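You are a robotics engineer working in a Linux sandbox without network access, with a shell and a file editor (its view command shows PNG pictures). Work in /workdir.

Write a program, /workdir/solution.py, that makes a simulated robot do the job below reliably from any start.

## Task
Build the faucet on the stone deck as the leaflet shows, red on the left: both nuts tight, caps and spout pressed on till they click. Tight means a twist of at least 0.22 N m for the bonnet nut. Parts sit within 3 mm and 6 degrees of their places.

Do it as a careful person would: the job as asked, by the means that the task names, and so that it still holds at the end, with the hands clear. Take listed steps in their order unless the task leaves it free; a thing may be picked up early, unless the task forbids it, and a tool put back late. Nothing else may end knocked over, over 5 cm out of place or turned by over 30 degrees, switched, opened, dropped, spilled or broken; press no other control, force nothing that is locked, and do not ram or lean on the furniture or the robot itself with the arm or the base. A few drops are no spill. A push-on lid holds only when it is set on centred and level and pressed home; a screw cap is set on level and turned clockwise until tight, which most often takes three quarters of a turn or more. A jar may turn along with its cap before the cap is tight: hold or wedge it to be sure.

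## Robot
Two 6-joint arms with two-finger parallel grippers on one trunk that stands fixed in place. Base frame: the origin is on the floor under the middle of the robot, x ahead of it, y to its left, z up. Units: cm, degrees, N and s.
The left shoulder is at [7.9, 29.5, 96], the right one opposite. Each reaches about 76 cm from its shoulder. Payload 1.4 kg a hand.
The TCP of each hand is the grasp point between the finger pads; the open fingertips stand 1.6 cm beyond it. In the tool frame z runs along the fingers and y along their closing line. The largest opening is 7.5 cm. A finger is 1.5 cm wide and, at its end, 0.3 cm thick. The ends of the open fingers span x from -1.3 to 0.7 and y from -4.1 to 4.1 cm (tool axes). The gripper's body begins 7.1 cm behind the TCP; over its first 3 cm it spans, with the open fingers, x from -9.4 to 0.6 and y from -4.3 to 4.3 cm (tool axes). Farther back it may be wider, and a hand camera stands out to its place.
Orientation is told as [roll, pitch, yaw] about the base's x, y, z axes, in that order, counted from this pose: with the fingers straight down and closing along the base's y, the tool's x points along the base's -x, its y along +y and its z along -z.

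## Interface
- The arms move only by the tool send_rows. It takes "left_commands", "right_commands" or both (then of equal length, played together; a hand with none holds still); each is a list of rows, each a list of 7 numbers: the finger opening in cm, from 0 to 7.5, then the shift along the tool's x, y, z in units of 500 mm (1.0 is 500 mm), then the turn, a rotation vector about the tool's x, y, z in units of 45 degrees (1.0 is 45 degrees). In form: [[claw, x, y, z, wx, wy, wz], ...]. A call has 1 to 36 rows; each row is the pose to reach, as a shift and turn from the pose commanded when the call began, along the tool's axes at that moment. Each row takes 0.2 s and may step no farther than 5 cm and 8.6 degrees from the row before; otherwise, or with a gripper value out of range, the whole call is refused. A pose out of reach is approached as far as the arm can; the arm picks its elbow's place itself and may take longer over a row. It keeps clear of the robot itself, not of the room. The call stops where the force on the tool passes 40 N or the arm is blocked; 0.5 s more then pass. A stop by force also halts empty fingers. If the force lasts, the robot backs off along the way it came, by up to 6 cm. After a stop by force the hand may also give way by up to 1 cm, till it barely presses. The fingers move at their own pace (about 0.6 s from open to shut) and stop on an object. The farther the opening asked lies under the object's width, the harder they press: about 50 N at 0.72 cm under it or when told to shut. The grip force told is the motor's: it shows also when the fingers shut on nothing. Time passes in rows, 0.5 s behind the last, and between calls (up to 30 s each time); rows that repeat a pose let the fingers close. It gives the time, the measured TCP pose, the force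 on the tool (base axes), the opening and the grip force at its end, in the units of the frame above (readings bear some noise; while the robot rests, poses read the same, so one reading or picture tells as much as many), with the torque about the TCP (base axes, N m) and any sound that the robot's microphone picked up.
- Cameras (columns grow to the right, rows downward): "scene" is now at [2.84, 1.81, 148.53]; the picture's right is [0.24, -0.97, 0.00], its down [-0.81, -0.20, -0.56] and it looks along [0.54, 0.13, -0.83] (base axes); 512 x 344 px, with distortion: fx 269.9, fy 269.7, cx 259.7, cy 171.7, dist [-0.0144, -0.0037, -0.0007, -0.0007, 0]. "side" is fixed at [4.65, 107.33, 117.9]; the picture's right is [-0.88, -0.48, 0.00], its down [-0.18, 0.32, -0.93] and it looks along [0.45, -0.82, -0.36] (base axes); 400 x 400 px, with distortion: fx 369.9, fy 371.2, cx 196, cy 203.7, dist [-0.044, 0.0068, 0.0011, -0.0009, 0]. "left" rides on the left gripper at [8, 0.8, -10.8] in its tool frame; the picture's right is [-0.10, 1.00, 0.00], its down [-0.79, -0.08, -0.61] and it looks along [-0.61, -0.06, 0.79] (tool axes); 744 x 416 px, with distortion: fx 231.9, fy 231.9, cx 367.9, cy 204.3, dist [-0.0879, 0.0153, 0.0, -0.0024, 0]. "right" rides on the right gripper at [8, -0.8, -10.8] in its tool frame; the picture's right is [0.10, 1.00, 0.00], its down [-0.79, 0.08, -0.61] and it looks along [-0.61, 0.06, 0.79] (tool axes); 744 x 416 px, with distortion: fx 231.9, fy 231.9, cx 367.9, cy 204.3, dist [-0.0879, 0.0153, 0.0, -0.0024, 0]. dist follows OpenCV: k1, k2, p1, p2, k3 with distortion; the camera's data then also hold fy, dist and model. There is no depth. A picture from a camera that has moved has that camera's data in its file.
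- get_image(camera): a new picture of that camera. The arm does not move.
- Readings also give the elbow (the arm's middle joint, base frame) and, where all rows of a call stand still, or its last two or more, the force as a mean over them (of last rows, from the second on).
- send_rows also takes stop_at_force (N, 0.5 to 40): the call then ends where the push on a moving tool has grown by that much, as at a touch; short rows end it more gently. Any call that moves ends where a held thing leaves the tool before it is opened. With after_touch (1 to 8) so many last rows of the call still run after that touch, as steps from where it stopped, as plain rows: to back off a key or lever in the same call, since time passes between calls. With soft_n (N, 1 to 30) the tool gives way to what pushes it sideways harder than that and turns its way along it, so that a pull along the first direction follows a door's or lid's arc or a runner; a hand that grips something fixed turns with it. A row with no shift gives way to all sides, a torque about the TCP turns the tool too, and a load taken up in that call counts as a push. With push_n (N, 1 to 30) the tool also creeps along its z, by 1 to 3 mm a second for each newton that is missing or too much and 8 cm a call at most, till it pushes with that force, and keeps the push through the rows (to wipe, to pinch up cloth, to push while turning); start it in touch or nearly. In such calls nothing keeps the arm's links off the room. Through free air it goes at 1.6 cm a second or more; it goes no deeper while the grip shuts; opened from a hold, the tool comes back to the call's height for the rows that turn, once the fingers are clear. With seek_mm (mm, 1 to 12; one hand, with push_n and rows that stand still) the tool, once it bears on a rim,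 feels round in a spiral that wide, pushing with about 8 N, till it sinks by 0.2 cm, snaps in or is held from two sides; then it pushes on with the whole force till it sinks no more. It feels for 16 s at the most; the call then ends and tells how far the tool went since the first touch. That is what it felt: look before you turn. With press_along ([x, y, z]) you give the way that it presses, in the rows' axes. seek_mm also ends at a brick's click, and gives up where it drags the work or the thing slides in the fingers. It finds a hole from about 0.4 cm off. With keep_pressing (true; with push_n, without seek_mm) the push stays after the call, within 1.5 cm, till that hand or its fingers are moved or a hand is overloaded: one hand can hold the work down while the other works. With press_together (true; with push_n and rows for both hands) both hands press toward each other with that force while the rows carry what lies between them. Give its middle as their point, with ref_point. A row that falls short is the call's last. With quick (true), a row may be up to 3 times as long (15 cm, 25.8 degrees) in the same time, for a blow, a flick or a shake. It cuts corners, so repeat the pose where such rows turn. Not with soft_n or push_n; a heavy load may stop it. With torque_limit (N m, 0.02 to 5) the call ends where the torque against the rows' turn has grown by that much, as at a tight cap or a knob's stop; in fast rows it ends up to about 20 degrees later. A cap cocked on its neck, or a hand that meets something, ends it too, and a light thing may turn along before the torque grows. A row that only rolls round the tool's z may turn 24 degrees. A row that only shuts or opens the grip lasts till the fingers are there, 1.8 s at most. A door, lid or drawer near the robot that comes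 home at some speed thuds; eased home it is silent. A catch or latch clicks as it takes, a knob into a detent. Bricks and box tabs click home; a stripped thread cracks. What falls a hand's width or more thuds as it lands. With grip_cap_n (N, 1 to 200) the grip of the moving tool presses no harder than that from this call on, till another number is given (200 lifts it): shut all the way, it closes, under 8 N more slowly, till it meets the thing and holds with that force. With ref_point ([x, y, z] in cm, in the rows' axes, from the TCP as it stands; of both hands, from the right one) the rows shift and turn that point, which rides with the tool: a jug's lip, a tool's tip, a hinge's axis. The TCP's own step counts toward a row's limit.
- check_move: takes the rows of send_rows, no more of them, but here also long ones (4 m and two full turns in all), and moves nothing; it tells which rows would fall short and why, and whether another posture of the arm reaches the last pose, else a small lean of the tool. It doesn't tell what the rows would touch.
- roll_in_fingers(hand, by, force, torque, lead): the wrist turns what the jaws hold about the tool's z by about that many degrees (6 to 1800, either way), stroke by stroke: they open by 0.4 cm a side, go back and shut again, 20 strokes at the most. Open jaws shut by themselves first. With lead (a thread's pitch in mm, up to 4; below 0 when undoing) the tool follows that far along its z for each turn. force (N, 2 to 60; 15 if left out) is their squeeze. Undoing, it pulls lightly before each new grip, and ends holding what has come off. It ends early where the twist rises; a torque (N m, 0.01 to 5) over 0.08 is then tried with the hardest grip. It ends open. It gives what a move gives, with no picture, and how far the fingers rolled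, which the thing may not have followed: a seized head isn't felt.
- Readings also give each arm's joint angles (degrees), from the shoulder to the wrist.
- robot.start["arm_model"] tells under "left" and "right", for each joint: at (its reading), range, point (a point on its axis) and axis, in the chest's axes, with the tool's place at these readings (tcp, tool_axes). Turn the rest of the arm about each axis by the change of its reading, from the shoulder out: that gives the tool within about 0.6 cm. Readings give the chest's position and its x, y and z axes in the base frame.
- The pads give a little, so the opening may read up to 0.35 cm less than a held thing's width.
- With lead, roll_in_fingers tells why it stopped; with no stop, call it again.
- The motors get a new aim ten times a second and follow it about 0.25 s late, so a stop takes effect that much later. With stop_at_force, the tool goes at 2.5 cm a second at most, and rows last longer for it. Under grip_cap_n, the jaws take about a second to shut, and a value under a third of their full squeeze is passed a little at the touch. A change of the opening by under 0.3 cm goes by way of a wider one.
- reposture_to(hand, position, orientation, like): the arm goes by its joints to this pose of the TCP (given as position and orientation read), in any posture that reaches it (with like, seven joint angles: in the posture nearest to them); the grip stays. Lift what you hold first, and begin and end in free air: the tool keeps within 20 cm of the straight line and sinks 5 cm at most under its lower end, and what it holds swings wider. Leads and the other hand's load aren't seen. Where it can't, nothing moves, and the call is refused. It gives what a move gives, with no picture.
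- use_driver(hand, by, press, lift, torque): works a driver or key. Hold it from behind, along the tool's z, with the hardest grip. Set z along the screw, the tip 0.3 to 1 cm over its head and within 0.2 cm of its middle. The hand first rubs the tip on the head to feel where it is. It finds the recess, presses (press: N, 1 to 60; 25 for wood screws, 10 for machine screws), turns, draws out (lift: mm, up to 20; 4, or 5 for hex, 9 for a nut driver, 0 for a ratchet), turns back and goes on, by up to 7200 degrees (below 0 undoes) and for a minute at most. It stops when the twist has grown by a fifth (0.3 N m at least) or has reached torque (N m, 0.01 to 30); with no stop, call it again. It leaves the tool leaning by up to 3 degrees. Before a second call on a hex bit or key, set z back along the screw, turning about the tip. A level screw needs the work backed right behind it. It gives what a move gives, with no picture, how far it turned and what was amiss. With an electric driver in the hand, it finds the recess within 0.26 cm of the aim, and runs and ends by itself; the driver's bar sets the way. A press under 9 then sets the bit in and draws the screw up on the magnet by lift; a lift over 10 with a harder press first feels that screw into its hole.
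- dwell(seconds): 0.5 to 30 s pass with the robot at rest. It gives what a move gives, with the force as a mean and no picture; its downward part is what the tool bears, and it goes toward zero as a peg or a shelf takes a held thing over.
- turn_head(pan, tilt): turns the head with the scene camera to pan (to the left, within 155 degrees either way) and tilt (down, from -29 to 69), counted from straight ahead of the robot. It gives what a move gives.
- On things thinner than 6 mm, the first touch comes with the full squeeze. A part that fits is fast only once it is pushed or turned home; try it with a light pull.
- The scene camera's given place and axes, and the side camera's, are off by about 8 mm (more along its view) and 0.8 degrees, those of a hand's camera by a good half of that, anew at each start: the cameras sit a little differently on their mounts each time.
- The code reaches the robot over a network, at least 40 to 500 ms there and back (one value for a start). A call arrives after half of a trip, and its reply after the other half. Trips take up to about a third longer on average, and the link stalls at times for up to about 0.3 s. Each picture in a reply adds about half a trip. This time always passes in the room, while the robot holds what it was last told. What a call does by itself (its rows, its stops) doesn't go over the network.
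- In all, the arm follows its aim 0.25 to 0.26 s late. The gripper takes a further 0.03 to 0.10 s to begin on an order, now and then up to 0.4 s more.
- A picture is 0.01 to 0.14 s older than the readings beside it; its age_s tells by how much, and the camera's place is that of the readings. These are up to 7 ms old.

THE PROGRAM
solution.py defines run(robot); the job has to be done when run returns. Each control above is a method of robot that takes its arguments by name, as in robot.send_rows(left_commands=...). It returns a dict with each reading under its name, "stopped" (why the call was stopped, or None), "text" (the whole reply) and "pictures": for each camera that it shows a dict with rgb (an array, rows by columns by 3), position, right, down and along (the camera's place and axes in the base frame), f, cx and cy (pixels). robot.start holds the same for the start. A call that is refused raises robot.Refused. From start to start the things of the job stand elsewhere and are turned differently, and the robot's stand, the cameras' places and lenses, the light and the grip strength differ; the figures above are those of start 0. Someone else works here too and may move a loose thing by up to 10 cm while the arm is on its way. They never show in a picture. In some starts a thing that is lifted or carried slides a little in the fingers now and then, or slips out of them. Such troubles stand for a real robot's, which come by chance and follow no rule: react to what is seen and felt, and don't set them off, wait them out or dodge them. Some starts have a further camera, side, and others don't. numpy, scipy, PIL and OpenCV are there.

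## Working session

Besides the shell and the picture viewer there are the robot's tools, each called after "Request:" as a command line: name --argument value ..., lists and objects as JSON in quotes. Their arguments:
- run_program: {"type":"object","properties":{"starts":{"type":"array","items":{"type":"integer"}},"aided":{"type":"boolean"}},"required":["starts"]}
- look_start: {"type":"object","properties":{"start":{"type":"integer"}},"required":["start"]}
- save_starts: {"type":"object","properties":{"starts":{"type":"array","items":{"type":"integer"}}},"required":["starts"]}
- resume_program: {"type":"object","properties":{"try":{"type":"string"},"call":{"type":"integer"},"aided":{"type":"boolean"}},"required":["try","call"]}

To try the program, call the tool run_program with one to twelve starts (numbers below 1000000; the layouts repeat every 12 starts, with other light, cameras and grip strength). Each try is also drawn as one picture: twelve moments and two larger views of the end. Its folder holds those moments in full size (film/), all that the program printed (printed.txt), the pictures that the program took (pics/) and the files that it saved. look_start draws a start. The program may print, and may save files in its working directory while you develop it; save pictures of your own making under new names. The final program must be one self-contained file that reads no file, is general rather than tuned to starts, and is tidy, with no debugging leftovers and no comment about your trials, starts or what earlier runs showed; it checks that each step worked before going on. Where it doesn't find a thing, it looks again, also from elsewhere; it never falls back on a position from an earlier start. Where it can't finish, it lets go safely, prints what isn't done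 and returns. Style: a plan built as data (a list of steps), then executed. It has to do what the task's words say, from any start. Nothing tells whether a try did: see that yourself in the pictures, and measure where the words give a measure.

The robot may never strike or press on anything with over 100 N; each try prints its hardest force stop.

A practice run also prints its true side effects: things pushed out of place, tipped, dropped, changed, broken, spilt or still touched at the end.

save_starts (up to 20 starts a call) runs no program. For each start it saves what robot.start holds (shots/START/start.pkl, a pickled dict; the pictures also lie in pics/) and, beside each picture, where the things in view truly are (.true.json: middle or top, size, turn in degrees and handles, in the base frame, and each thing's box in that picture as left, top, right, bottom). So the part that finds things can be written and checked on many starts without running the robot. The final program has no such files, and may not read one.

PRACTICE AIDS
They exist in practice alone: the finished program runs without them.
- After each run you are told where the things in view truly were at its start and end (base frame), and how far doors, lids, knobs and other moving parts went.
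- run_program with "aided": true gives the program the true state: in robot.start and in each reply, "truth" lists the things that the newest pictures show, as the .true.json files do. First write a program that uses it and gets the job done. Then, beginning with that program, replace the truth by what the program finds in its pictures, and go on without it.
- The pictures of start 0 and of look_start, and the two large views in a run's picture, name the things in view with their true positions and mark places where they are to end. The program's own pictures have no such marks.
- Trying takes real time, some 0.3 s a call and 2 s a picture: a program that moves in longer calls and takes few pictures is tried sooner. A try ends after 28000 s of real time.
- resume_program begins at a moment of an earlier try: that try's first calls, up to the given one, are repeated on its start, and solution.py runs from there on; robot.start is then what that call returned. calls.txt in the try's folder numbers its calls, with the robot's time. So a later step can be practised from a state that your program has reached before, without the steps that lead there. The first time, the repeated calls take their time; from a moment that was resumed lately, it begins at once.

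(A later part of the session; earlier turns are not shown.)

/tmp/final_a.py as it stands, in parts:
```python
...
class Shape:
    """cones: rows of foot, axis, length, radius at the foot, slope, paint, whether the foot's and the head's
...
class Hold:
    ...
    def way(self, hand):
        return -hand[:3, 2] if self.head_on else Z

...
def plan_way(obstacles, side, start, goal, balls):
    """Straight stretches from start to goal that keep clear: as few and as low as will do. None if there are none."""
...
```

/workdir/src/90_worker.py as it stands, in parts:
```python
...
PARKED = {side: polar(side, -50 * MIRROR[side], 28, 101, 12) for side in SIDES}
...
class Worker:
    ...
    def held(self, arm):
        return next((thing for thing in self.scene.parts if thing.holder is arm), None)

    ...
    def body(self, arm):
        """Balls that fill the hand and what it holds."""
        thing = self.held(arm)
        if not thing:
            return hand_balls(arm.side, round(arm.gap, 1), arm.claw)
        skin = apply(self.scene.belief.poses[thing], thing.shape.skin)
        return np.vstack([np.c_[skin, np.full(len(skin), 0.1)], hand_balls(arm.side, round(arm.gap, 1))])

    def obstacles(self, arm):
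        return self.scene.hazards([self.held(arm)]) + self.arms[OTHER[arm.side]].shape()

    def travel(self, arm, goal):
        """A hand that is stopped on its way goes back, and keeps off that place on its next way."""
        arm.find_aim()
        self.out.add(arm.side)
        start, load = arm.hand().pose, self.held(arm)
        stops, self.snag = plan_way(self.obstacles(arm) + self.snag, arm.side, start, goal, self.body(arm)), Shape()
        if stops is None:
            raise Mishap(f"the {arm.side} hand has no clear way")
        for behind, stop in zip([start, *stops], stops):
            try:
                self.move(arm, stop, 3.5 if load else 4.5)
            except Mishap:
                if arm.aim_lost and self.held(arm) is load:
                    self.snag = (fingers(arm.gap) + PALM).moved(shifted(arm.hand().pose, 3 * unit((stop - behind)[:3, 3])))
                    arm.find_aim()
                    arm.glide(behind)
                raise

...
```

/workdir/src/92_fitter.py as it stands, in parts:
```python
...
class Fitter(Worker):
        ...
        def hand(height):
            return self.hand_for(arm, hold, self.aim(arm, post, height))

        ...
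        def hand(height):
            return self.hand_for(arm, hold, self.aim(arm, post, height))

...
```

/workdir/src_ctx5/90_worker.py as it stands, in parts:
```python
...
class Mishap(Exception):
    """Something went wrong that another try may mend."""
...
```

```bash
cd /workdir; for f in src/*; do diff /tmp/src_032/$(basename $f) $f; done; cat src/70_arm.py; sed -n 1,140p src/85_planning.py
```

```text
171c171
<     def observe(self, shot, thing, upset=None, heeded=FAST_PAINTS):
---
>     def observe(self, shot, thing, upsets=(), heeded=FAST_PAINTS):
173c173
<         upset is the covariance of a shift that the thing may or may not have made since it was last seen."""
---
>         upsets are the covariances of shifts that the thing may or may not have made since it was last seen."""
177,184c177,182
<         least = 0.8 * thing.kind.faint
<         if upset is not None and match.score < 1.8 * thing.kind.faint:
<             self.belief.blur(thing, upset)
<             other, other_lesson = self.match(shot, thing, self.estimate(thing))
<             convincing = max(least if thing.holder else thing.kind.faint, 0.8 * thing.kind.plain * thing.kind.large)
<             if other.score > max(match.score + 0.06, convincing):
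<                 match, lesson = other, other_lesson
<             else:
---
>         least, suffered = 0.8 * thing.kind.faint, 0.0
>         convincing = max(least if thing.holder else thing.kind.faint, 0.8 * thing.kind.plain * thing.kind.large)
>         for upset in upsets:
>             if match.score < 1.8 * thing.kind.faint:
>                 self.belief.blur(thing, upset)
>                 other, other_lesson = self.match(shot, thing, self.estimate(thing))
185a184,186
>                 if other.score > max(match.score + 0.06, convincing):
>                     match, lesson, suffered = other, other_lesson, upset
>         self.belief.blur(thing, suffered)
12a13,14
> DRAGGED = spread((0.5, 0.5, 0.01), (0.05, 0.05, 1.5))
> SLIDES = (0.4, 8), (1.2, 3), (1.5, 8)  # of a thing between the pads: cm and degrees
89,90c91,92
<     def upset(self, thing):
<         """How the thing may have shifted unseen."""
---
>     def upsets(self, thing):
>         """How the thing may have shifted unseen. The spout's bend lets it slide far through the fingers."""
93,94c95,97
<             about_pads = carry(frame(PAD - held[:3, 3]))
<             return about_pads @ spread((0.4, 0.02, 0.4), (0.3, 8, 0.3)) @ about_pads.T + spread((0, 0, 0.3), 0, held[:3, :3])
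---
>             about_pads, lengthwise = carry(frame(PAD - held[:3, 3])), spread((0, 0, 0.3), 0, held[:3, :3])
>             return [about_pads @ spread((far, 0.02, far), (0.3, turned, 0.3)) @ about_pads.T + lengthwise
>                     for far, turned in (SLIDES if thing.kind is SPOUT else SLIDES[:1])]
96c99
<             return spread((0.5, 0.5, 0.01), (0.05, 0.05, 1.5))
---
>             return [DRAGGED]
98,99c101,102
<             return spread(0, (2, 2, 12)) if thing.kind.period else None
<         return SHOVED
---
>             return [spread(0, (2, 2, 12))] if thing.kind.period else []
>         return [SHOVED]
105c108
<             seen = self.scene.observe(shot, thing, self.upset(thing) if telling else None)
---
>             seen = self.scene.observe(shot, thing, self.upsets(thing) if telling else ())
124,125c127,128
<     def look_round(self, point):
<         """Two shots of the surroundings of a point."""
---
>     def look_round(self, point, short=8, height=94):
>         """Two shots of the surroundings of a point, with the hand this far short of it."""
127,128c130,131
<         arm, radius = self.employ(side), np.clip(norm((point - SHOULDER[side])[:2]) - 8, 28, 55)
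<         shots = [self.look_out(arm, heading(outward(side, point)) + aside, radius, max(0, 1.5 * (radius - 36)), 94)
---
>         arm, radius = self.employ(side), np.clip(norm((point - SHOULDER[side])[:2]) - short, 28, 55)
>         shots = [self.look_out(arm, heading(outward(side, point)) + aside, radius, max(0, 1.5 * (radius - 36)), height)
175c178
<             scene.belief.blur(deck, self.upset(deck))
---
>             scene.belief.blur(deck, DRAGGED)
342a343,369
>     def lift_and_turn(self, arm, thing, post, angle):
>         """Turn a part that locks when it clicks: it is lifted off its catch for that."""
>         lift, goal = 1.3, hand_yaw(arm.hand().pose) + angle
>         arm.nudge(Z * lift, rows=3)
>         while self.clicked(post) and lift < 2:
>             arm.nudge(Z * 0.5, rows=2)
>             lift += 0.5
>         for _ in range(3):
>             left = wrap(goal - hand_yaw(arm.hand().pose))
>             foot, rows = self.scene.foot(thing), math.ceil(abs(left) / 5) + 1
>             if abs(left) < 1 or arm.nudge(0 * Z, Z * left, foot, rows, torque_limit=0.3):
>                 break
>         arm.nudge(Z * (1.0 - lift), rows=2)
> 
>     def sight(self, spout, post):
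>         """Look from above where the spout points: the hand that is at it sees too little of it."""
>         def merit(off):
>             estimate = scene.estimate(scene.deck) @ on_post(post, height) @ upright(0, yaw + off)
>             return sum(scene.match(shot, spout, estimate, spread(0.15, (1.5, 1.5, 2)))[0].score for shot in shots) + 0.1 * (not off)
> 
>         scene = self.scene
>         height, yaw = SEATS[SPOUT].height + 0.2 * (not self.clicked(post)), self.on_deck(spout)[1]
>         shots = self.look_round(apply(scene.pose(spout), -X * SPOUT_ARC), 0, 104)
>         self.mount(spout, post, height, yaw + max(range(-15, 16, 3), key=merit))
>         for shot in shots:
>             scene.observe(shot, spout)
> 
344c371
<         """Turn a part on its post till it points the proper way. One that clicks is lifted, lest it lock on the way."""
---
>         """Turn a part on its post till it points the proper way."""
346c373
<         thing, lift = self.part(kind, post), Z * 1.3 * bool(SEATS[kind].click_forces)
---
>         thing = self.part(kind, post)
348c375,377
<             if abs(self.on_deck(thing)[1]) < SQUARE + 1.5 * (kind is SPOUT and self.clicked(post)):
---
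>             if kind is SPOUT:
>                 self.sight(thing, post)
>             if abs(self.on_deck(thing)[1]) < SQUARE + 1.0 * (kind is SPOUT and self.clicked(post)):
353,354c382,385
<             arm.nudge(lift, rows=3)
<             self.swing(arm, shifted(self.scene.pose(thing), lift), stroke, torque_limit=0.5)
---
>             if kind is SPOUT:
>                 self.lift_and_turn(arm, thing, post, stroke)
>             else:
>                 self.swing(arm, self.scene.pose(thing), stroke, torque_limit=0.5)


# ----------------------------------------------------------------------------------------------
# An arm. Poses handed to it are true poses: it takes out what is known of its own errors.
# ----------------------------------------------------------------------------------------------

SLACK = 0.1  # what a move adds to a joint's error
FULLY_OPEN = 7.5
EASING = np.array([0.1, 0.3, 0.55, 0.8])  # the first and last rows' shares of the full speed: the links are springy


class Mishap(Exception):
    """Something went wrong that another try may mend."""


class Arm:
    UNKNOWNS = ("offset", "flex", "slack", "mount")

    def __init__(self, robot, belief, side):
        self.robot, self.belief, self.side = robot, belief, side
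        self.q, self.sounds = np.zeros(6), []
        self.take(robot.start)
        self.aim, self.aim_lost, self.claw = self.read, False, min(self.gap, FULLY_OPEN)
        belief.fade((side, "offset"), 0.0, 1.3)
        belief.fade((side, "flex"), 0.0, 0.8)
        mount = inverse(self.read) @ View(robot.start["pictures"][side]).pose
        belief.assign((side, "mount"), belief.fixed(mount), spread(0.42, 0.33))

    def take(self, reply):
        side, before = self.side, self.q
        axes = Rotation.from_euler("xyz", reply[side + "_orientation"], degrees=True).as_matrix() @ FINGERS_DOWN
        self.read = frame(reply[side + "_position"], axes)
        self.q = solve(side, self.read)[0]
        self.belief.fade((side, "slack"), math.exp(-norm(self.q - before) / 15), SLACK)
        self.gap, self.angles = reply[side + "_finger_gap"], reply[side + "_joint angles"]
        self.force, self.torque = np.array(reply[side + "_ft_force"]), np.array(reply[side + "_ft_torque"])
        self.listen(reply)

    def listen(self, reply):
        """Note the sounds of things that click on or off, with the time and the place of the hand."""
        for heard in re.findall("heard:(.*)", reply.get("text", "")):
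            self.sounds += [(reply["time"], self.read[:3, 3], word) for word in re.findall("snap|pop", heard)]

    def errors(self, q):
        """How the joints' errors at this posture follow from the unknowns."""
        offset, flex, slack = (self.belief.pick((self.side, name)) for name in self.UNKNOWNS[:3])
        return offset + gravity_load(*forward(self.side, q)[1:])[:, None] * flex + slack

    def hand(self, q=None):
        q = self.q if q is None else q
        errors = self.errors(q)
        pose, points, axes = forward(self.side, q + errors @ self.belief.mean)
        return Estimate(pose, np.c_[np.radians(cross(points, axes)), axes].T @ errors)

    def shape(self):
        hand = self.hand().pose
        return (fingers(round(self.gap, 1)) + PALM + BEHIND_PALM).moved(hand) + tube(links(self.side, hand[None])[0], LINK_RADIUS)

    def joints_for(self, pose):
        q, spare = solve(self.side, pose)
        if spare < min(LEAST_SPARE, solve(self.side, self.hand().pose)[1] - 0.05):
            raise Mishap(f"the {self.side} arm would be stretched too far")
        return q - self.errors(q) @ self.belief.mean

    def play(self, aims, **options):
        """Send poses, as the motors count them, as rows. Tells why they were cut short, if they were."""
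        for first in range(0, len(aims), 36):
            batch = aims[first:first + 36]
            steps = [inverse(self.aim) @ aim for aim in batch]
            rows = [[float(v) for v in (self.claw, *step[:3, 3] / 50, *turn_of(step[:3, :3]) / 45)] for step in steps]
            reply = self.robot.send_rows(**{self.side + "_commands": rows}, **options)
            self.take(reply)
            self.aim = batch[-1]
            if "push_n" in options:
                self.aim, self.aim_lost = frame(self.read[:3, 3], self.aim[:3, :3]), True
            short = step_between(self.aim, self.read, self.aim[:3, 3])
            if reply["stopped"] or norm(short[:3]) > 2.8 or norm(short[3:]) > 8:
                self.aim, self.aim_lost = self.read, True
                return reply["stopped"] or f"the {self.side} hand fell short"
        return None

    def find_aim(self):
        """Rows count from the commanded pose. Where a stop or a push has left that unknown, set it anew."""
        if self.aim_lost:
            self.aim, self.aim_lost = self.read, False
            angles = Rotation.from_matrix(self.read[:3, :3] @ FINGERS_DOWN).as_euler("xyz", degrees=True)
            with contextlib.suppress(self.robot.Refused):
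                self.take(self.robot.reposture_to(hand=self.side, position=self.read[:3, 3].tolist(),
                                                  orientation=angles.tolist(), like=self.angles))

    def follow(self, postures, pace=4.5, **options):
        """Pass through joint postures, easing off and in, at up to pace cm a row. A stretched arm needs time to settle."""
        postures = np.array([solve(self.side, self.aim)[0], *postures])
        aims = [forward(self.side, q)[0] for q in postures]
        steps = np.array([step_between(a, b, a[:3, 3]) for a, b in zip(aims, aims[1:])])
        bends = abs(np.diff(postures[:, :3], axis=0)).max(1)
        lengths = np.max([norm(steps[:, :3]) / pace, norm(steps[:, 3:]) / 8, bends / pace / 1.3], axis=0)
        marks = np.r_[0, np.cumsum(lengths + 1e-6)]
        for count in itertools.count(1):
            speeds = np.append(EASING, 1)[np.minimum(np.minimum(np.arange(count), np.arange(count)[::-1]), len(EASING))]
            if speeds.sum() >= marks[-1]:
                break
        passed = np.cumsum(speeds) / speeds.sum() * marks[-1]
        rows = np.transpose([np.interp(passed, marks, angles) for angles in postures.T])
        settling = int(min(marks[-1], 12 / max(solve(self.side, aims[-1])[1], 2)))
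        return self.play([forward(self.side, q)[0] for q in rows] + aims[-1:] * settling, **options)

    def glide(self, goal, pace=2.5, **options):
        """Move in a straight line."""
        return self.follow([self.joints_for(pose) for pose in line(self.hand().pose, goal)], pace, **options)

    def nudge(self, shift, spin=(0, 0, 0), pivot=None, rows=1, rest=0, **options):
        """Move on from the present aim, so that the joints' trailing is kept as it is."""
        hand = self.hand().pose
        moved = [nudged(hand, np.r_[shift, spin] * min(k / rows, 1), hand[:3, 3] if pivot is None else pivot)
                 for k in range(1, rows + rest + 1)]
        q_aim = solve(self.side, self.aim)[0] - self.joints_for(hand)
        return self.play([forward(self.side, q_aim + self.joints_for(pose))[0] for pose in moved], **options)

    def align(self, goal, pivot, rise, rows=3, **options):
        """Nudge the hand by what it lacks of the goal at the pivot. In height, though, it goes just by this rise."""
        step = step_between(self.hand().pose, goal, pivot)
        return self.nudge((*step[:2], rise), step[3:], pivot, rows, **options)

    def grip(self, claw, rows=1, **options):
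        self.claw = claw
        return self.play([self.aim] * rows, **options)

    def downward(self, force):
        """The options that make a move press down."""
        return {"push_n": force, "press_along": (-self.hand().pose[2, :3]).tolist()}

    def press(self, force, rows, **options):
        return self.play([self.aim] * rows, **self.downward(force), **options)

    def look(self):
        reply = self.robot.get_image(camera=self.side)
        self.listen(reply)
        return View(reply["pictures"][self.side])


# ----------------------------------------------------------------------------------------------
# Planning: which arm takes a part in which way, and how the hand gets there.
# ----------------------------------------------------------------------------------------------

LEANS = (12, 22, 30, 36, 41, 45, 49, 52, 56, 60, 65, 71, 78)
SPIN_STEP = 7.5
SPINS = np.arange(0, 360, SPIN_STEP)
SPUN = np.array([upright(0, spin) for spin in SPINS])


@dataclass
class Hold:
    """An arm with its grip, spun about the part's axis. The open hand comes from above, or head on."""
    side: str
    grip: Grip
    spin: float
    head_on: bool = False

    def hand(self, part, back=0.0):
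        pose = part @ upright(0, self.spin) @ self.grip.pose
        return shifted(pose, back * self.way(pose))

    def way(self, hand):
        return -hand[:3, 2] if self.head_on else Z

    def clear(self, thing, part):
        """How far back along that way the fingers are clear of the thing, which has the pose part."""
        top = apply(part, thing.kind.shape.skin)[:, 2].max()
        return 1 + (thing.kind.radius + 1 if self.head_on else top - apply(self.hand(part), FINGER_END)[2])


def grips_for(thing):
    grips = [replace(grip, lean=lean) for grip in thing.kind.grips for lean in LEANS]
    for waist, bite in itertools.product(thing.kind.waists if thing.fallen else (), (0.25, 0.55, 0.9)):
        if waist.width / 6 < bite < waist.width / 1.5:
            grips += [replace(waist, lean=lean, bite=bite, cost=waist.cost + 4 - 2 * bite) for lean in range(-175, 180, 10)]
    return grips


def clearances(obstacles, side, poses, balls):
    """For each pose of the hand and each of its balls: the room to the obstacles, and the height over the bench.
    The last ball also stands for the rest of the arm."""
    poses = np.array(poses)
    points = balls[:, :3] @ poses[:, :3, :3].transpose(0, 2, 1) + poses[:, None, :3, 3]
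    room = obstacles.distance(points) - balls[:, 3]
    room[:, -1] = np.minimum(room[:, -1], obstacles.distance(links(side, poses)).min(1) - LINK_RADIUS)
    return room, points[..., 2] - balls[:, 3] - BENCH_Z


class Site:
    """A pose of a part, and what it costs to hold it there and up to rise over it: by side, grip and spin.
    The costs begin as the arms' strain; the want of room is added for those that are examined."""

    def __init__(self, scene, thing, grips, pose, taking, rise=1.5):
        self.scene, self.thing, self.grips, self.pose, self.taking = scene, thing, grips, pose, taking
        self.floor = scene.floor(apply(pose, Z * thing.kind.height / 2), slab=False) - BENCH_Z
        self.examined = {}
        hands = pose @ SPUN @ np.array([grip.pose for grip in grips])[:, None]
        lowest = (hands[..., 2, :3] @ HAND_CORNERS.T).min(-1) + hands[..., 2, 3] - BENCH_Z
        costs = 0.8 * np.arccos(np.clip(-hands[..., 2, 2], -1, 1)) ** 2 + 4 * abs(hands[..., 2, 1])
        costs[(lowest < self.floor - 0.3) | (abs(hands[..., 2, 1]) > 0.5)] = np.inf
        for row, grip in zip(costs, grips):
            row += taking * grip.cost
            if taking and grip.spins:
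                row[~np.isin(SPINS, grip.spins)] = np.inf
        self.costs, fit = np.array([costs, costs]), np.isfinite(costs)
        for table, side in zip(self.costs, SIDES):
            table[fit] += np.maximum(strain(side, hands[fit]), strain(side, frame(Z * rise) @ hands[fit]))

    @cached_property
    def others(self):
        return self.scene.solids([self.thing], lambda other, foot: other.kind.large or norm(foot - self.pose[:3, 3]) < 38, True)

    @cached_property
    def own(self):
        return self.thing.shape.moved(self.pose)

    def examine(self, index):
        """The hold at this index, with its cost made final."""
        if index not in self.examined:
            side, grip = SIDES[index[0]], self.grips[index[1]]
            holds = [Hold(side, grip, SPINS[index[2]], head_on) for head_on in (False, True)]
            costs = [self.crowding(holds[0], self.others, grip.width, (grip.width + grip.opening) / 2, grip.opening, brush=0.25)]
            hand = holds[0].hand(self.pose)
            if grip.bite and clearances(self.own, side, [hand], hand_balls(side, grip.width))[0].min() < -0.15:
                costs = [np.inf]
            if (self.taking or grip.bite) and np.isfinite(costs[0]):
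                costs = [costs[0] + self.crowding(holds[0], self.own, grip.opening),
                         costs[0] + self.crowding(holds[1], self.own + self.others, grip.opening) + 0.3]
            self.costs[index] += min(costs)
            self.examined[index] = holds[np.argmin(costs)]
        return self.examined[index]

    def crowding(self, hold, obstacles, *gaps, brush=0.0):
        """What the want of room costs. As a last resort the hand may brush the obstacles by so much."""
        balls, poses = hand_balls(hold.side, *gaps), np.array([hold.hand(self.pose, back) for back in (0, 1, 2.2, 3.6, 5.2, 7)])
        room, height = clearances(obstacles, hold.side, poses, balls)
        room, height, tips = room.min(0), height.min(0) - self.floor, balls[:, 2] > -1.5
        rest = min(room[~tips].min(), height[~tips].min())
        clear = hold.hand(self.pose, hold.clear(self.thing, self.pose) + 2.5)
        clear = shifted(clear, -1.5 * outward(hold.side, self.pose[:3, 3]))
        if room[tips].min() < 0.03 - brush or height[tips].min() < -0.12 or rest < 0.1 - brush:
            return np.inf
        if leeway(solve(hold.side, np.array([*poses, clear]))[0]).min() < 3:
            return np.inf
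        return 6 * max(0.8 - room[tips].min(), 0) ** 2 + 2 * max(1.3 - rest, 0) ** 2 + 8 * (min(room[tips].min(), rest) < 0.03)


def cheapest(totals, needs, bound):
    """The cheapest entry of a table of costs whose first axes are side and grip, examining only what it must.
    totals gives a part of the table, needs the sites and indices that an entry rests on."""
    table = totals(...)
    while table.min() < bound:
        entry = np.unravel_index(table.argmin(), table.shape)
        fresh = [(site, index) for site, index in needs(*entry) if index not in site.examined]
        if not fresh:
            return table.min(), entry, [site.examine(index) for site, index in needs(*entry)]
        fresh[0][0].examine(fresh[0][1])
        table[entry[:2]] = totals(entry[:2])
    return np.inf, None, [None, None]


def best_carry(source, target, misfit, bound=40):
    """The cheapest holds at the two sites with one arm and grip. misfit is the cost by the change of spin."""
    turned = misfit[(np.arange(len(SPINS)) - np.arange(len(SPINS))[:, None]) % len(SPINS)]
    cost, _, holds = cheapest(lambda where: source.costs[where][..., None] + 1.3 * target.costs[where][..., None, :] + turned,
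                              lambda side, grip, i, j: [(source, (side, grip, i)), (target, (side, grip, j))], min(bound, 40))
    return cost, *holds


def misfits(kind, swivels=False):
    """What it costs to set a part down turned by each spin from the way it should be."""
    off = abs(wrap(SPINS, kind.period)) if kind.period else 0 * SPINS
    return np.where(off < 1, 0, 5 + off / 40 if swivels else np.inf)


def free_spots(scene, thing):
    """Open places on the slab and on or between the trays, where a part can be put down: the roomiest first."""
```

```bash
cd /workdir; sed -n 140,359p src/85_planning.py
```

```text
    """Open places on the slab and on or between the trays, where a part can be put down: the roomiest first."""
    spots = grid(*WORK_AREA, 1.5).reshape(-1, 3)
    corners = [apply(scene.pose(other), (*((SLAB_HALF if other is scene.deck else TRAY_HALF) - 3) * signs, 0))[:2]
               for other in scene.known([scene.deck, *scene.trays]) for signs in itertools.product((-1, 1), repeat=2)]
    spots = spots[(np.c_[spots[:, :2], np.ones(len(spots))] @ ConvexHull(corners).equations.T).max(1) < 0]
    spots[:, 2] = scene.floor(spots)
    around = scene.floor(spots[:, None] + (thing.kind.radius + 1) * SPUN[::6, :3, 0])
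    spots = spots[(around == spots[:, 2:]).all(1)]
    room, chosen = scene.room(spots, scene.solids([thing])) - thing.kind.radius, []
    while room.max(initial=0) > 1.5:
        chosen.append(spots[room.argmax()])
        room[norm(spots - chosen[-1]) < 7] = 0
    return chosen


@dataclass(eq=False)
class Stop:
    """A place on a part's way: where it is let go, and where it is then taken up again."""
    put: Site
    take: Site
    rest: np.ndarray
    cost: float


def stops_for(scene, thing, grips):
    """The ways to put a part down on the bench. A fallen one may also be laid down, or let go tilted."""
    kind, others = thing.kind, scene.solids([thing])
    ways = [(rest, 0) for rest in kind.rests if rest is UPRIGHT or thing.fallen and Thing(kind, rest).lying]
    ways += [(UPRIGHT, tilt) for tilt in kind.tilts if thing.fallen]
    for spot in free_spots(scene, thing):
        standing = Site(scene, thing, grips, frame(spot), True)
        for rest, tilt in ways:
            level = rest is UPRIGHT and not tilt
            for yaw in np.arange(0, kind.period or 1, 15) if level else np.arange(0, 360, 30):
                pose = upright(spot, yaw) @ frame(R=turn(Y * tilt)) @ rest
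                pose[2, 3] += spot[2] - apply(pose, kind.shape.skin)[:, 2].min()
                skin = apply(pose, kind.shape.skin)
                if (scene.floor(skin) == spot[2]).all() and scene.room(skin * (1, 1, 0) + Z * spot[2], others).min() > 1:
                    same = rest is UPRIGHT and not kind.period
                    take = standing if same else Site(scene, thing, grips, upright(spot, yaw) @ rest, True)
                    yield Stop(Site(scene, thing, grips, pose, False), take, rest, 3 if level else 5 + tilt / 20)


@dataclass
class Leg:
    """One carry of a part: to its seat, or else to a stop on the way."""
    cost: float
    take: Hold
    put: Hold
    stop: Stop = None


def plan_leg(scene, thing, pose, seat, rise):
    """The next carry of a part from this pose toward its seat. It makes stops if that is easier, or the only way."""
    def least(site, onward):
        return (site.costs.min(-1) + onward).min()

    def search(source, depth, bound):
        best = Leg(*best_carry(source, target, misfits(thing.kind, thing.kind is SPOUT), bound))
        hopes = {stop: least(source, arriving[stop]) + to_go[depth - 1][stop] for stop in stops} if depth else {}
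        for stop in sorted(hopes, key=hopes.get)[:30]:
            room = min(best.cost, bound) - stop.cost - to_go[depth - 1][stop]
            cost, take, put = best_carry(source, stop.put, misfits(thing.kind), room)
            if take:
                cost += stop.cost + search(stop.take, depth - 1, min(best.cost, bound) - cost - stop.cost).cost
                best = min(best, Leg(cost, take, put, stop), key=lambda leg: leg.cost)
        return best

    grips = grips_for(thing)
    start = Site(scene, thing, grips, pose, True, 1.5 + thing.kind.sunk * thing.on_stand)
    target = Site(scene, thing, grips, seat, False, rise)
    leg = search(start, 0, 40)
    if leg.cost > 9 and examine_best(start):
        stops = list(stops_for(scene, thing, grips))
        arriving = {stop: 1.3 * stop.put.costs.min(-1) + stop.cost for stop in stops}
        onward, to_go = 1.3 * target.costs.min(-1), []
        for depth in range(1, 4 if thing.fallen else 2):
            to_go.append({stop: least(stop.take, onward) for stop in stops})
            onward = np.min([onward] + [arriving[stop] + to_go[-1][stop] for stop in stops], axis=0)
            if depth == 1 or not leg.take:
                leg = search(start, depth, 40 + 20 * depth)
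    if leg.take and not leg.take.grip.bite:
        leg.put = replace(leg.put, head_on=leg.take.head_on)
    return leg if leg.take else None


def examine_best(site, bound=40):
    """The easiest hold at a site, if there is one."""
    return cheapest(lambda where: site.costs[where].copy(), lambda *index: [(site, index)], bound)[2][0]


@dataclass
class Hook:
    """Shut fingertips, turned on edge, that reach into the top of a part and so far past its axis."""
    side: str
    lean: float
    roll: float
    aside: float
    past: float

    def hand(self, top):
        out = outward(self.side, top)
        R = leaning(heading(out) + self.aside, self.lean) @ turn(Z * self.roll)
        return frame(top + self.past * out - R @ FINGER_END, R)


def plan_drag(scene, thing, seat, rise):
    """A hook, and the easiest stroke with it that takes a part to where it can be gripped. None if there is none."""
    def path(slide):
        return np.linspace(0 * Z, slide, math.ceil(norm(slide)) + 1)

    def cost_of(hook, slide):
        start = hook.hand(top)
        poses = np.array([shifted(start, step) for step in (Z * 2, *path(slide)[::2], slide)])
        cost = strain(hook.side, poses).max() + max(hook.lean - 60, 0) / 8 + (90 - abs(hook.roll)) / 30 - 5 * hook.past
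        if cost == np.inf:
            return cost
        raised = [shifted(start, end + Z * up) for end in (0 * Z, slide) for up in (2, 4, 7)]
        room = np.minimum(*clearances(others, hook.side, [*poses, *raised], hand_balls(hook.side, 0.0))).min()
        return cost + 3 * max(2.0 - room, 0) ** 2 if room > 0.3 else np.inf

    def effort(site, slide):
        return site.costs.min() + norm(slide) / 2

    foot, grips = scene.foot(thing), grips_for(thing)
    others = scene.solids([thing], lambda other, place: norm(place - foot) < 45)
    top, least_room = foot + Z * thing.kind.height, min(thing.kind.radius, scene.room(foot, others) - 0.1)
    choices = itertools.product(SIDES, (38, 45, 50, 55, 61, 65, 69, 74), (90, -90, 50, -50), range(-28, 29, 7),
                                (0.4, 0.0, -0.6, -1.2))
    hooks = sorted(((cost_of(hook, 0 * Z), hook) for hook in itertools.starmap(Hook, choices)), key=lambda pair: pair[0])[:80]
    ends, best, least = [], None, 50
    if hooks[0][0] >= least:
        return None
    for x, y in itertools.product((*np.arange(-0.5, -3, -0.5), *range(-3, -16, -2)), range(-24, 25, 2)):
        slide = np.array([x, y, 0.0])
        track = foot + path(slide)
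        if norm(slide) > 2 and not np.ptp(scene.floor(track)) and scene.room(track, others).min() > least_room:
            ends.append((Site(scene, thing, grips, frame(foot + slide), True), slide))
    for site, slide in sorted(ends, key=lambda end: effort(*end)):
        stroke = slide + 0.7 * unit(slide)
        cost, hook = min(((cost_of(hook, stroke), hook) for at_rest, hook in hooks if at_rest + effort(site, slide) < least),
                         key=lambda pair: pair[0], default=(np.inf, None))
        if examine_best(site, min(least - cost - norm(slide) / 2, 20)) and plan_leg(scene, thing, site.pose, seat, rise):
            best, least = (hook, stroke), cost + effort(site, slide)
    return best


def plan_stroke(scene, thing, wanted):
    """A hold on a part that sits on its post, and how much of the wanted turn can be made from it."""
    def totals(where):
        worst_passed = np.maximum.accumulate(swept.costs[where][..., passed], -1)
        return np.maximum(source.costs[where][..., None], worst_passed) + shortfall

    def needs(side, grip, i, k):
        return [(source, (side, grip, i))] + [(swept, (side, grip, j)) for j in passed[i, k:0:-1]]

    pose = scene.pose(thing)
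    source, swept = (Site(scene, thing, grips_for(thing), pose, taking) for taking in (True, False))
    steps = np.arange(round(min(abs(wanted), 120) / SPIN_STEP) + 1)
    passed = (np.arange(len(SPINS))[:, None] + int(np.sign(wanted)) * steps) % len(SPINS)
    shortfall = 5 * steps[-1] / (steps + 1e-3) + 2 * (steps < steps[-1])
    _, entry, holds = cheapest(totals, needs, 40)
    if entry and (entry[-1] < steps[-1] or abs(wanted) > 120):
        wanted = math.copysign(entry[-1] * SPIN_STEP, wanted)
    return holds[0], wanted


def plan_way(obstacles, side, start, goal, balls):
    """Straight stretches from start to goal that keep clear: as few and as low as will do. None if there are none."""
    def room(poses):
        return np.minimum(*clearances(obstacles, side, poses, balls)).min(1)

    ends, best = room([start, goal]), (-2.0, None)
    q_start, spare_start = solve(side, start)
    across = cross(Z, outward(side, start[:3, 3]))
    dodges = 0 * Z, -6 * start[:3, 2], 5 * across, -5 * across
    for dodge, by_home, rise in itertools.product(dodges, (False, True), (None, 0, 3, 6, 10, 15, 21)):
        stops, level = [shifted(start, dodge), goal], max(start[2, 3], goal[2, 3]) + (rise or 0)
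        if rise is not None:
            stops[1:1] = [within_reach(side, shifted(end, Z * (level - end[2, 3]))) if level > end[2, 3] + 0.5 else None
                          for end in stops]
        if by_home:
            stops.insert(len(stops) // 2, polar(side, heading(outward(side, (start + goal)[:3, 3] / 2)), 40, level, 25))
        stops = [start] * bool(dodge.any()) + [stop for stop in stops if stop is not None]
        poses = np.array([pose for a, b in zip(stops, stops[1:]) for pose in line(a, b)])
        q, spare = solve(side, poses)
        if spare.min() > min(0.7, spare_start - 0.04) and leeway(q).min() > min(2, leeway(q_start) - 1):
            rooms = room(poses)
            wanted = np.minimum(*(end - 0.2 + 0.3 * norm((poses - pose)[:, :2, 3]) for end, pose in zip(ends, (start, goal))))
            if (rooms > np.minimum(wanted, 3.0)).all():
                return stops[1:]
            best = max(best, ((rooms - np.minimum(wanted, 1.8)).min(), stops[1:]), key=lambda option: option[0])
    return best[1]


def plan_watch(obstacles, shunned, side, points):
    """Two poses from which the hand's camera sees these points well, the nearer one last.
    They also keep off the shunned shape."""
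    def is_good(i):
        hidden = (obstacles + (fingers(FULLY_OPEN) + PALM).moved(poses[i])).hides(points, cameras[i, :3, 3])
        return not hidden.any() and np.min(clearances(obstacles + shunned, side, poses[i:i + 1], balls)) > 4

    bearing, balls = heading(outward(side, points[0])), hand_balls(side, FULLY_OPEN)
    choices = itertools.product(range(-40, 41, 8), range(28, 70, 4), (91, 95, 99), (10, 25, 40, 55), (-30, 0, 30))
    poses = np.array([frame(polar(side, bearing + aside, radius, height, 0)[:3, 3], leaning(bearing + aside + twist, lean))
                      for aside, radius, height, lean, twist in choices])
    poses = poses[strain(side, poses) < 3]
    cameras = poses @ CAMERA_MOUNT[side]
    rays = points - cameras[:, None, :3, 3]
    seen, ranges, nearest = rays @ cameras[:, :3, :3], norm(rays[:, 0]), {}
    shown = (abs(seen[..., :2]) < seen[..., 2:] * (1.1, 0.7)).all((1, 2))
    for i in sorted(np.flatnonzero(shown), key=ranges.item):
        sector = heading(rays[i, 0]) // 10
        if sector not in nearest and is_good(i):
            nearest[sector] = i
    if len(nearest) < 2:
        raise Mishap(f"the {side} hand finds no place to watch from")
    near, far = max(map(list, itertools.combinations(nearest.values(), 2)),
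                    key=lambda pair: abs(cross(*rays[pair, 0])[2]) / ranges[pair].prod() ** 2)
    return poses[far], poses[near]
```

```bash
cd /workdir; cat dev/build.sh; ls runs | tail -30; for s in 60 66 69; do echo "== $s"; grep -v '^ *\[' runs/033_start$s/printed.txt | cut -c1-170 | tail -40; done
```

```text
#!/bin/bash
# usage: dev/build.sh extra.py ...   -> solution.py
cd /workdir && cat src/*.py "$@" > solution.py && python3 -m py_compile solution.py && wc -l solution.py
029_start51
030_start54
030_start55
030_start56
030_start57
030_start58
030_start59
031_start54
032_start60
032_start61
032_start62
032_start63
032_start64
032_start65
032_start66
032_start67
032_start68
032_start69
032_start70
032_start71
033_start60
033_start61
033_start62
033_start63
033_start64
033_start65
033_start66
033_start67
033_start69
033_start71
== 60
END [49] calls 148 t 297.6 cpu 98
== 66
END [] calls 179 t 360.4 cpu 109
== 69
END [] calls 268 t 428.1 cpu 120
```

```bash
cd /workdir; cat > /tmp/ed.py <<'EOF'
def sub(path, old, new):
    s = open(path).read()
    assert s.count(old) == 1, (path, s.count(old), old)
    open(path, "w").write(s.replace(old, new))

sub("src/90_worker.py", '''        start, load = arm.hand().pose, self.held(arm)
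        stops, self.snag = plan_way(self.obstacles(arm) + self.snag, arm.side, start, goal, self.body(arm)), Shape()
        if stops is None:
            raise Mishap(f"the {arm.side} hand has no clear way")
        for behind''', '''        start, load = arm.hand().pose, self.held(arm)
        obstacles, self.snag = self.obstacles(arm) + self.snag, Shape()
        stops = self.route(arm, obstacles, start, goal) or self.route(arm, obstacles, start, PARKED[arm.side], goal)
        if not stops:
            raise Mishap(f"the {arm.side} hand has no clear way")
        for behind''')
sub("src/90_worker.py", '''    def travel(self, arm, goal):
''', '''    def route(self, arm, obstacles, *marks):
        """The stops of a clear way from each of these poses to the next. None if there is no such way."""
        ways = [plan_way(obstacles, arm.side, start, goal, self.body(arm)) for start, goal in zip(marks, marks[1:])]
        return sum(ways, []) if all(ways) else None

    def travel(self, arm, goal):
''')
EOF
python3 /tmp/ed.py; cat /tmp/tr.sh; grep -n "pop\|snap" runs/033_start60/printed.txt | head -20;  grep -n "pop\|snap" runs/033_start69/printed.txt | head -20; ls runs/033_start60
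```

```text
#!/bin/bash
# run from-pattern count
awk "/$2/{c++} c>=1" /workdir/runs/$1/trace.txt | grep -v "crept" | sed 's/ \(rc\|bc\|bn\|tb\|ch\|ric\|bic\|g\|lb\|lr\|wrc\|t\|eh\):[TF][^ ]*//g; s/np.float64//g; s/deckpos/dp/; s/  */ /g' | cut -c1-${4:-150} | head -$3
calls.txt
film
film.png
looks
moves.pkl
pics
printed.txt
solution.py
state_0.pkl
state_40.pkl
state_41.pkl
state_42.pkl
state_43.pkl
state_48.pkl
state_49.pkl
state_50.pkl
state_51.pkl
state_54.pkl
state_58.pkl
state_end.pkl
trace.txt
```

```bash
cd /workdir; for s in 60 66 69; do echo "=== $s"; grep -n -i "pop\|snap\|step\|mishap\|lift_and\|sight" runs/033_start$s/trace.txt | cut -c1-190 | tail -28; done
```

```text
=== 60
1:STEP 0 find_all call 0 t 0 cpu 1
4:STEP 40 fit gasket shank call 17 t 35.4 cpu 70
19:STEP 41 press_home gasket shank call 46 t 107.8 cpu 72
20:STEP 42 fit low base shank call 46 t 107.8 cpu 72
35:STEP 43 press_home low base shank call 76 t 154.4 cpu 74
36:STEP 48 fit spout shank call 76 t 154.4 cpu 74
65:STEP 49 square spout shank call 116 t 220.4 cpu 83
66:  SIGHT[122] clicked False 64.3 -> 70.0 scores [np.float64(0.42), np.float64(0.4)] err [0.06 0.1  0.04] tilt 3/2 yawerr 1 deckpos [-2.43 -4.14] foot 2.3 yaw 69
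83:STEP 50 press_home spout shank call 143 t 285.9 cpu 98
84:STEP 51 inspect call 143 t 285.9 cpu 98
85:STEP 54 square spout shank call 147 t 293.5 cpu 98
86:STEP 58 press_home spout shank call 147 t 293.5 cpu 98
=== 66
1:STEP 0 find_all call 0 t 0 cpu 1
4:STEP 40 fit gasket shank call 17 t 38.1 cpu 75
19:STEP 41 press_home gasket shank call 46 t 112.2 cpu 77
20:STEP 42 fit low base shank call 46 t 112.2 cpu 77
39:STEP 43 press_home low base shank call 84 t 177.7 cpu 85
40:STEP 48 fit spout shank call 84 t 177.7 cpu 85
79:STEP 49 square spout shank call 145 t 287.7 cpu 101
80:  SIGHT[151] clicked False -0.1 -> -1.0 scores [np.float64(0.34), np.float64(0.36)] err [0.1  0.14 0.05] tilt 2/2 yawerr -0 deckpos [-5.31  0.11] foot 2.3 yaw -1
81:STEP 50 press_home spout shank call 151 t 305.0 cpu 102
86:    [161] heard: snap
90:STEP 51 inspect call 167 t 331.4 cpu 106
91:STEP 54 square spout shank call 173 t 343.2 cpu 107
92:  SIGHT[178] clicked True -1.2 -> -1.3 scores [np.float64(0.38), np.float64(0.39)] err [ 0.14  0.08 -0.  ] tilt 0/1 yawerr -0 deckpos [-5.11  0.12] foot 2.7 yaw -1
93:STEP 58 press_home spout shank call 178 t 353.2 cpu 109
=== 69
1:STEP 0 find_all call 0 t 0 cpu 1
4:STEP 40 fit gasket shank call 17 t 33.7 cpu 64
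21:STEP 41 press_home gasket shank call 45 t 111.9 cpu 67
22:STEP 42 fit low base shank call 45 t 111.9 cpu 67
37:STEP 43 press_home low base shank call 79 t 163.1 cpu 70
38:STEP 48 fit spout shank call 79 t 163.1 cpu 70
152:STEP 49 square spout shank call 206 t 325.5 cpu 110
153:  SIGHT[211] clicked False 30.5 -> 29.9 scores [np.float64(0.35), np.float64(0.4)] err [ 0.18  0.07 -0.01] tilt 2/2 yawerr 2 deckpos [-4.89 -1.98] foot 2.4 yaw 28
161:  SIGHT[233] clicked False -2.4 -> -1.3 scores [np.float64(0.37), np.float64(0.44)] err [ 0.1   0.02 -0.  ] tilt 2/2 yawerr 2 deckpos [-5.31  0.16] foot 2.3 yaw -3
166:    [243] heard: snap
172:STEP 50 press_home spout shank call 256 t 402.8 cpu 117
173:STEP 51 inspect call 256 t 402.8 cpu 117
174:STEP 54 square spout shank call 263 t 415.1 cpu 118
176:  SIGHT[267] clicked True -0.0 -> -0.8 scores [np.float64(0.34), np.float64(0.43)] err [ 0.21 -0.01  0.  ] tilt 0/1 yawerr 1 deckpos [-5.21  0.15] foot 2.7 yaw -2
177:STEP 58 press_home spout shank call 267 t 421.8 cpu 120
```

```bash
cd /workdir; sed -n 65,90p runs/033_start60/trace.txt | cut -c1-220; echo; sed -n 152,177p runs/033_start69/trace.txt | cut -c1-220; echo; cat runs/033_start60/calls.txt | sed -n 118,150p | cut -c1-200
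```

```text
STEP 49 square spout shank call 116 t 220.4 cpu 83
  SIGHT[122] clicked False 64.3 -> 70.0 scores [np.float64(0.42), np.float64(0.4)] err [0.06 0.1  0.04] tilt 3/2 yawerr 1 deckpos [-2.43 -4.14] foot 2.3 yaw 69
  approach spout at [55.45 29.54 83.32] left lean 65 tip 4.6 off -4 spare 23.6 head-on
    look[125] d:T.81 g:T.95 lb:T.51 s:T.40/.43 err [0.05 0.08 0.04] tilt 3/2 yawerr 1 deckpos [-2.43 -4.14] foot 2.3 yaw 69
    look[127] s:T.44/.46 err [0.06 0.07 0.04] tilt 3/2 yawerr 0 deckpos [-2.43 -4.14] foot 2.3 yaw 69
    crept in 6, miss [-0.04  0.07  0.02]
    shut gap 2.12 force 50.2
    TURNED -71.0 of -70.0 in 4 calls, rise 1.1 F [ 2.9 -0.4 -0.4] clicked False
    look[142] d:T.69/.69 g:T.97 lb:T.54 s:T.34/.33 err [ 0.12  0.73 -0.42] tilt 4/2 yawerr -5 deckpos [-5.39 -0.69] foot 3.0 yaw 6
square spout shank: the left hand has no clear way
square spout shank: the left hand has no clear way
square spout shank: the left hand has no clear way
square spout shank: the left hand has no clear way
square spout shank: the left hand has no clear way
square spout shank: the left hand has no clear way
square spout shank: the left hand has no clear way
square spout shank: the left hand has no clear way
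FAILED 49
STEP 50 press_home spout shank call 143 t 285.9 cpu 98
STEP 51 inspect call 143 t 285.9 cpu 98
STEP 54 square spout shank call 147 t 293.5 cpu 98
STEP 58 press_home spout shank call 147 t 293.5 cpu 98
CLICKED []
END [49] calls 148 t 297.6 cpu 98

STEP 49 square spout shank call 206 t 325.5 cpu 110
  SIGHT[211] clicked False 30.5 -> 29.9 scores [np.float64(0.35), np.float64(0.4)] err [ 0.18  0.07 -0.01] tilt 2/2 yawerr 2 deckpos [-4.89 -1.98] foot 2.4 yaw 28
  approach spout at [64.13  3.55 83.22] left lean 71 tip 4.6 off -19 spare 11.0 head-on
    look[213] d:T.63/.59 t:T.89 g:T.97 lb:T.48 s:T.37/.37 err [ 0.22  0.04 -0.02] tilt 2/1 yawerr 1 deckpos [-4.89 -1.98] foot 2.4 yaw 28
    look[215] s:T.38/.39 err [ 0.23  0.03 -0.02] tilt 2/1 yawerr 1 deckpos [-4.89 -1.98] foot 2.4 yaw 28
    crept in 4, miss [-0.06  0.03 -0.07]
    shut gap 2.1 force 53.2
    TURNED -30.7 of -29.9 in 4 calls, rise 0.6 F [-3.2 -0.1  0.3] clicked False
    look[228] d:T.73/.73 g:T.97 lb:T.45 s:T.43/.43 err [ 0.24 -0.32  0.22] tilt 2/3 yawerr 1 deckpos [-5.31  0.16] foot 2.3 yaw -3
  SIGHT[233] clicked False -2.4 -> -1.3 scores [np.float64(0.37), np.float64(0.44)] err [ 0.1   0.02 -0.  ] tilt 2/2 yawerr 2 deckpos [-5.31  0.16] foot 2.3 yaw -3
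  PLANTED: turn 8
  approach spout at [64.1   3.58 83.14] left lean 56 tip 8.8 off 25 spare 4.8
    look[235] s:T.58 err [ 0.09  0.02 -0.03] tilt 2/2 yawerr 1 deckpos [-5.31  0.16] foot 2.3 yaw -3
    look[237] s:T.39/.36 err [ 0.11  0.02 -0.01] tilt 2/1 yawerr 1 deckpos [-5.31  0.16] foot 2.3 yaw -3
    [243] heard: snap
    crept in 8, miss [-0.19  0.07 -0.17]
    shut gap 2.16 force 53.4
    [250] stopped in row 3 (left hand): the torque grew by the amount asked; the commanded pose is now the measured one
    TURNED 1.3 of 8.0 in 5 calls, rise 0.0 F [10.7 -5.2  3.4] clicked True
    look[256] s:T.60 err [-0.01  0.02 -0.1 ] tilt 0/2 yawerr -0 deckpos [-5.21  0.15] foot 2.7 yaw -2
STEP 50 press_home spout shank call 256 t 402.8 cpu 117
STEP 51 inspect call 256 t 402.8 cpu 117
STEP 54 square spout shank call 263 t 415.1 cpu 118
  PLANTED: belief set to 0
  SIGHT[267] clicked True -0.0 -> -0.8 scores [np.float64(0.34), np.float64(0.43)] err [ 0.21 -0.01  0.  ] tilt 0/1 yawerr 1 deckpos [-5.21  0.15] foot 2.7 yaw -2
STEP 58 press_home spout shank call 267 t 421.8 cpu 120

118 229.7 s send_rows
119 234.9 s send_rows
120 235.0 s get_image
121 237.9 s send_rows
122 238.0 s get_image
123 243.9 s send_rows
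124 247.7 s send_rows
125 247.8 s get_image
126 250.4 s send_rows
127 250.5 s get_image
128 251.7 s send_rows
129 252.8 s send_rows
130 253.8 s send_rows
131 254.8 s send_rows
132 255.9 s send_rows
133 256.9 s send_rows
134 258.0 s send_rows
135 259.2 s send_rows
136 262.9 s send_rows
137 263.9 s send_rows
138 264.9 s send_rows
139 266.0 s send_rows
140 267.9 s send_rows
141 269.9 s send_rows
142 270.1 s get_image
143 285.9 s send_rows
144 290.6 s send_rows
145 290.7 s get_image
146 293.5 s send_rows
147 293.6 s get_image
148 297.6 s send_rows
```

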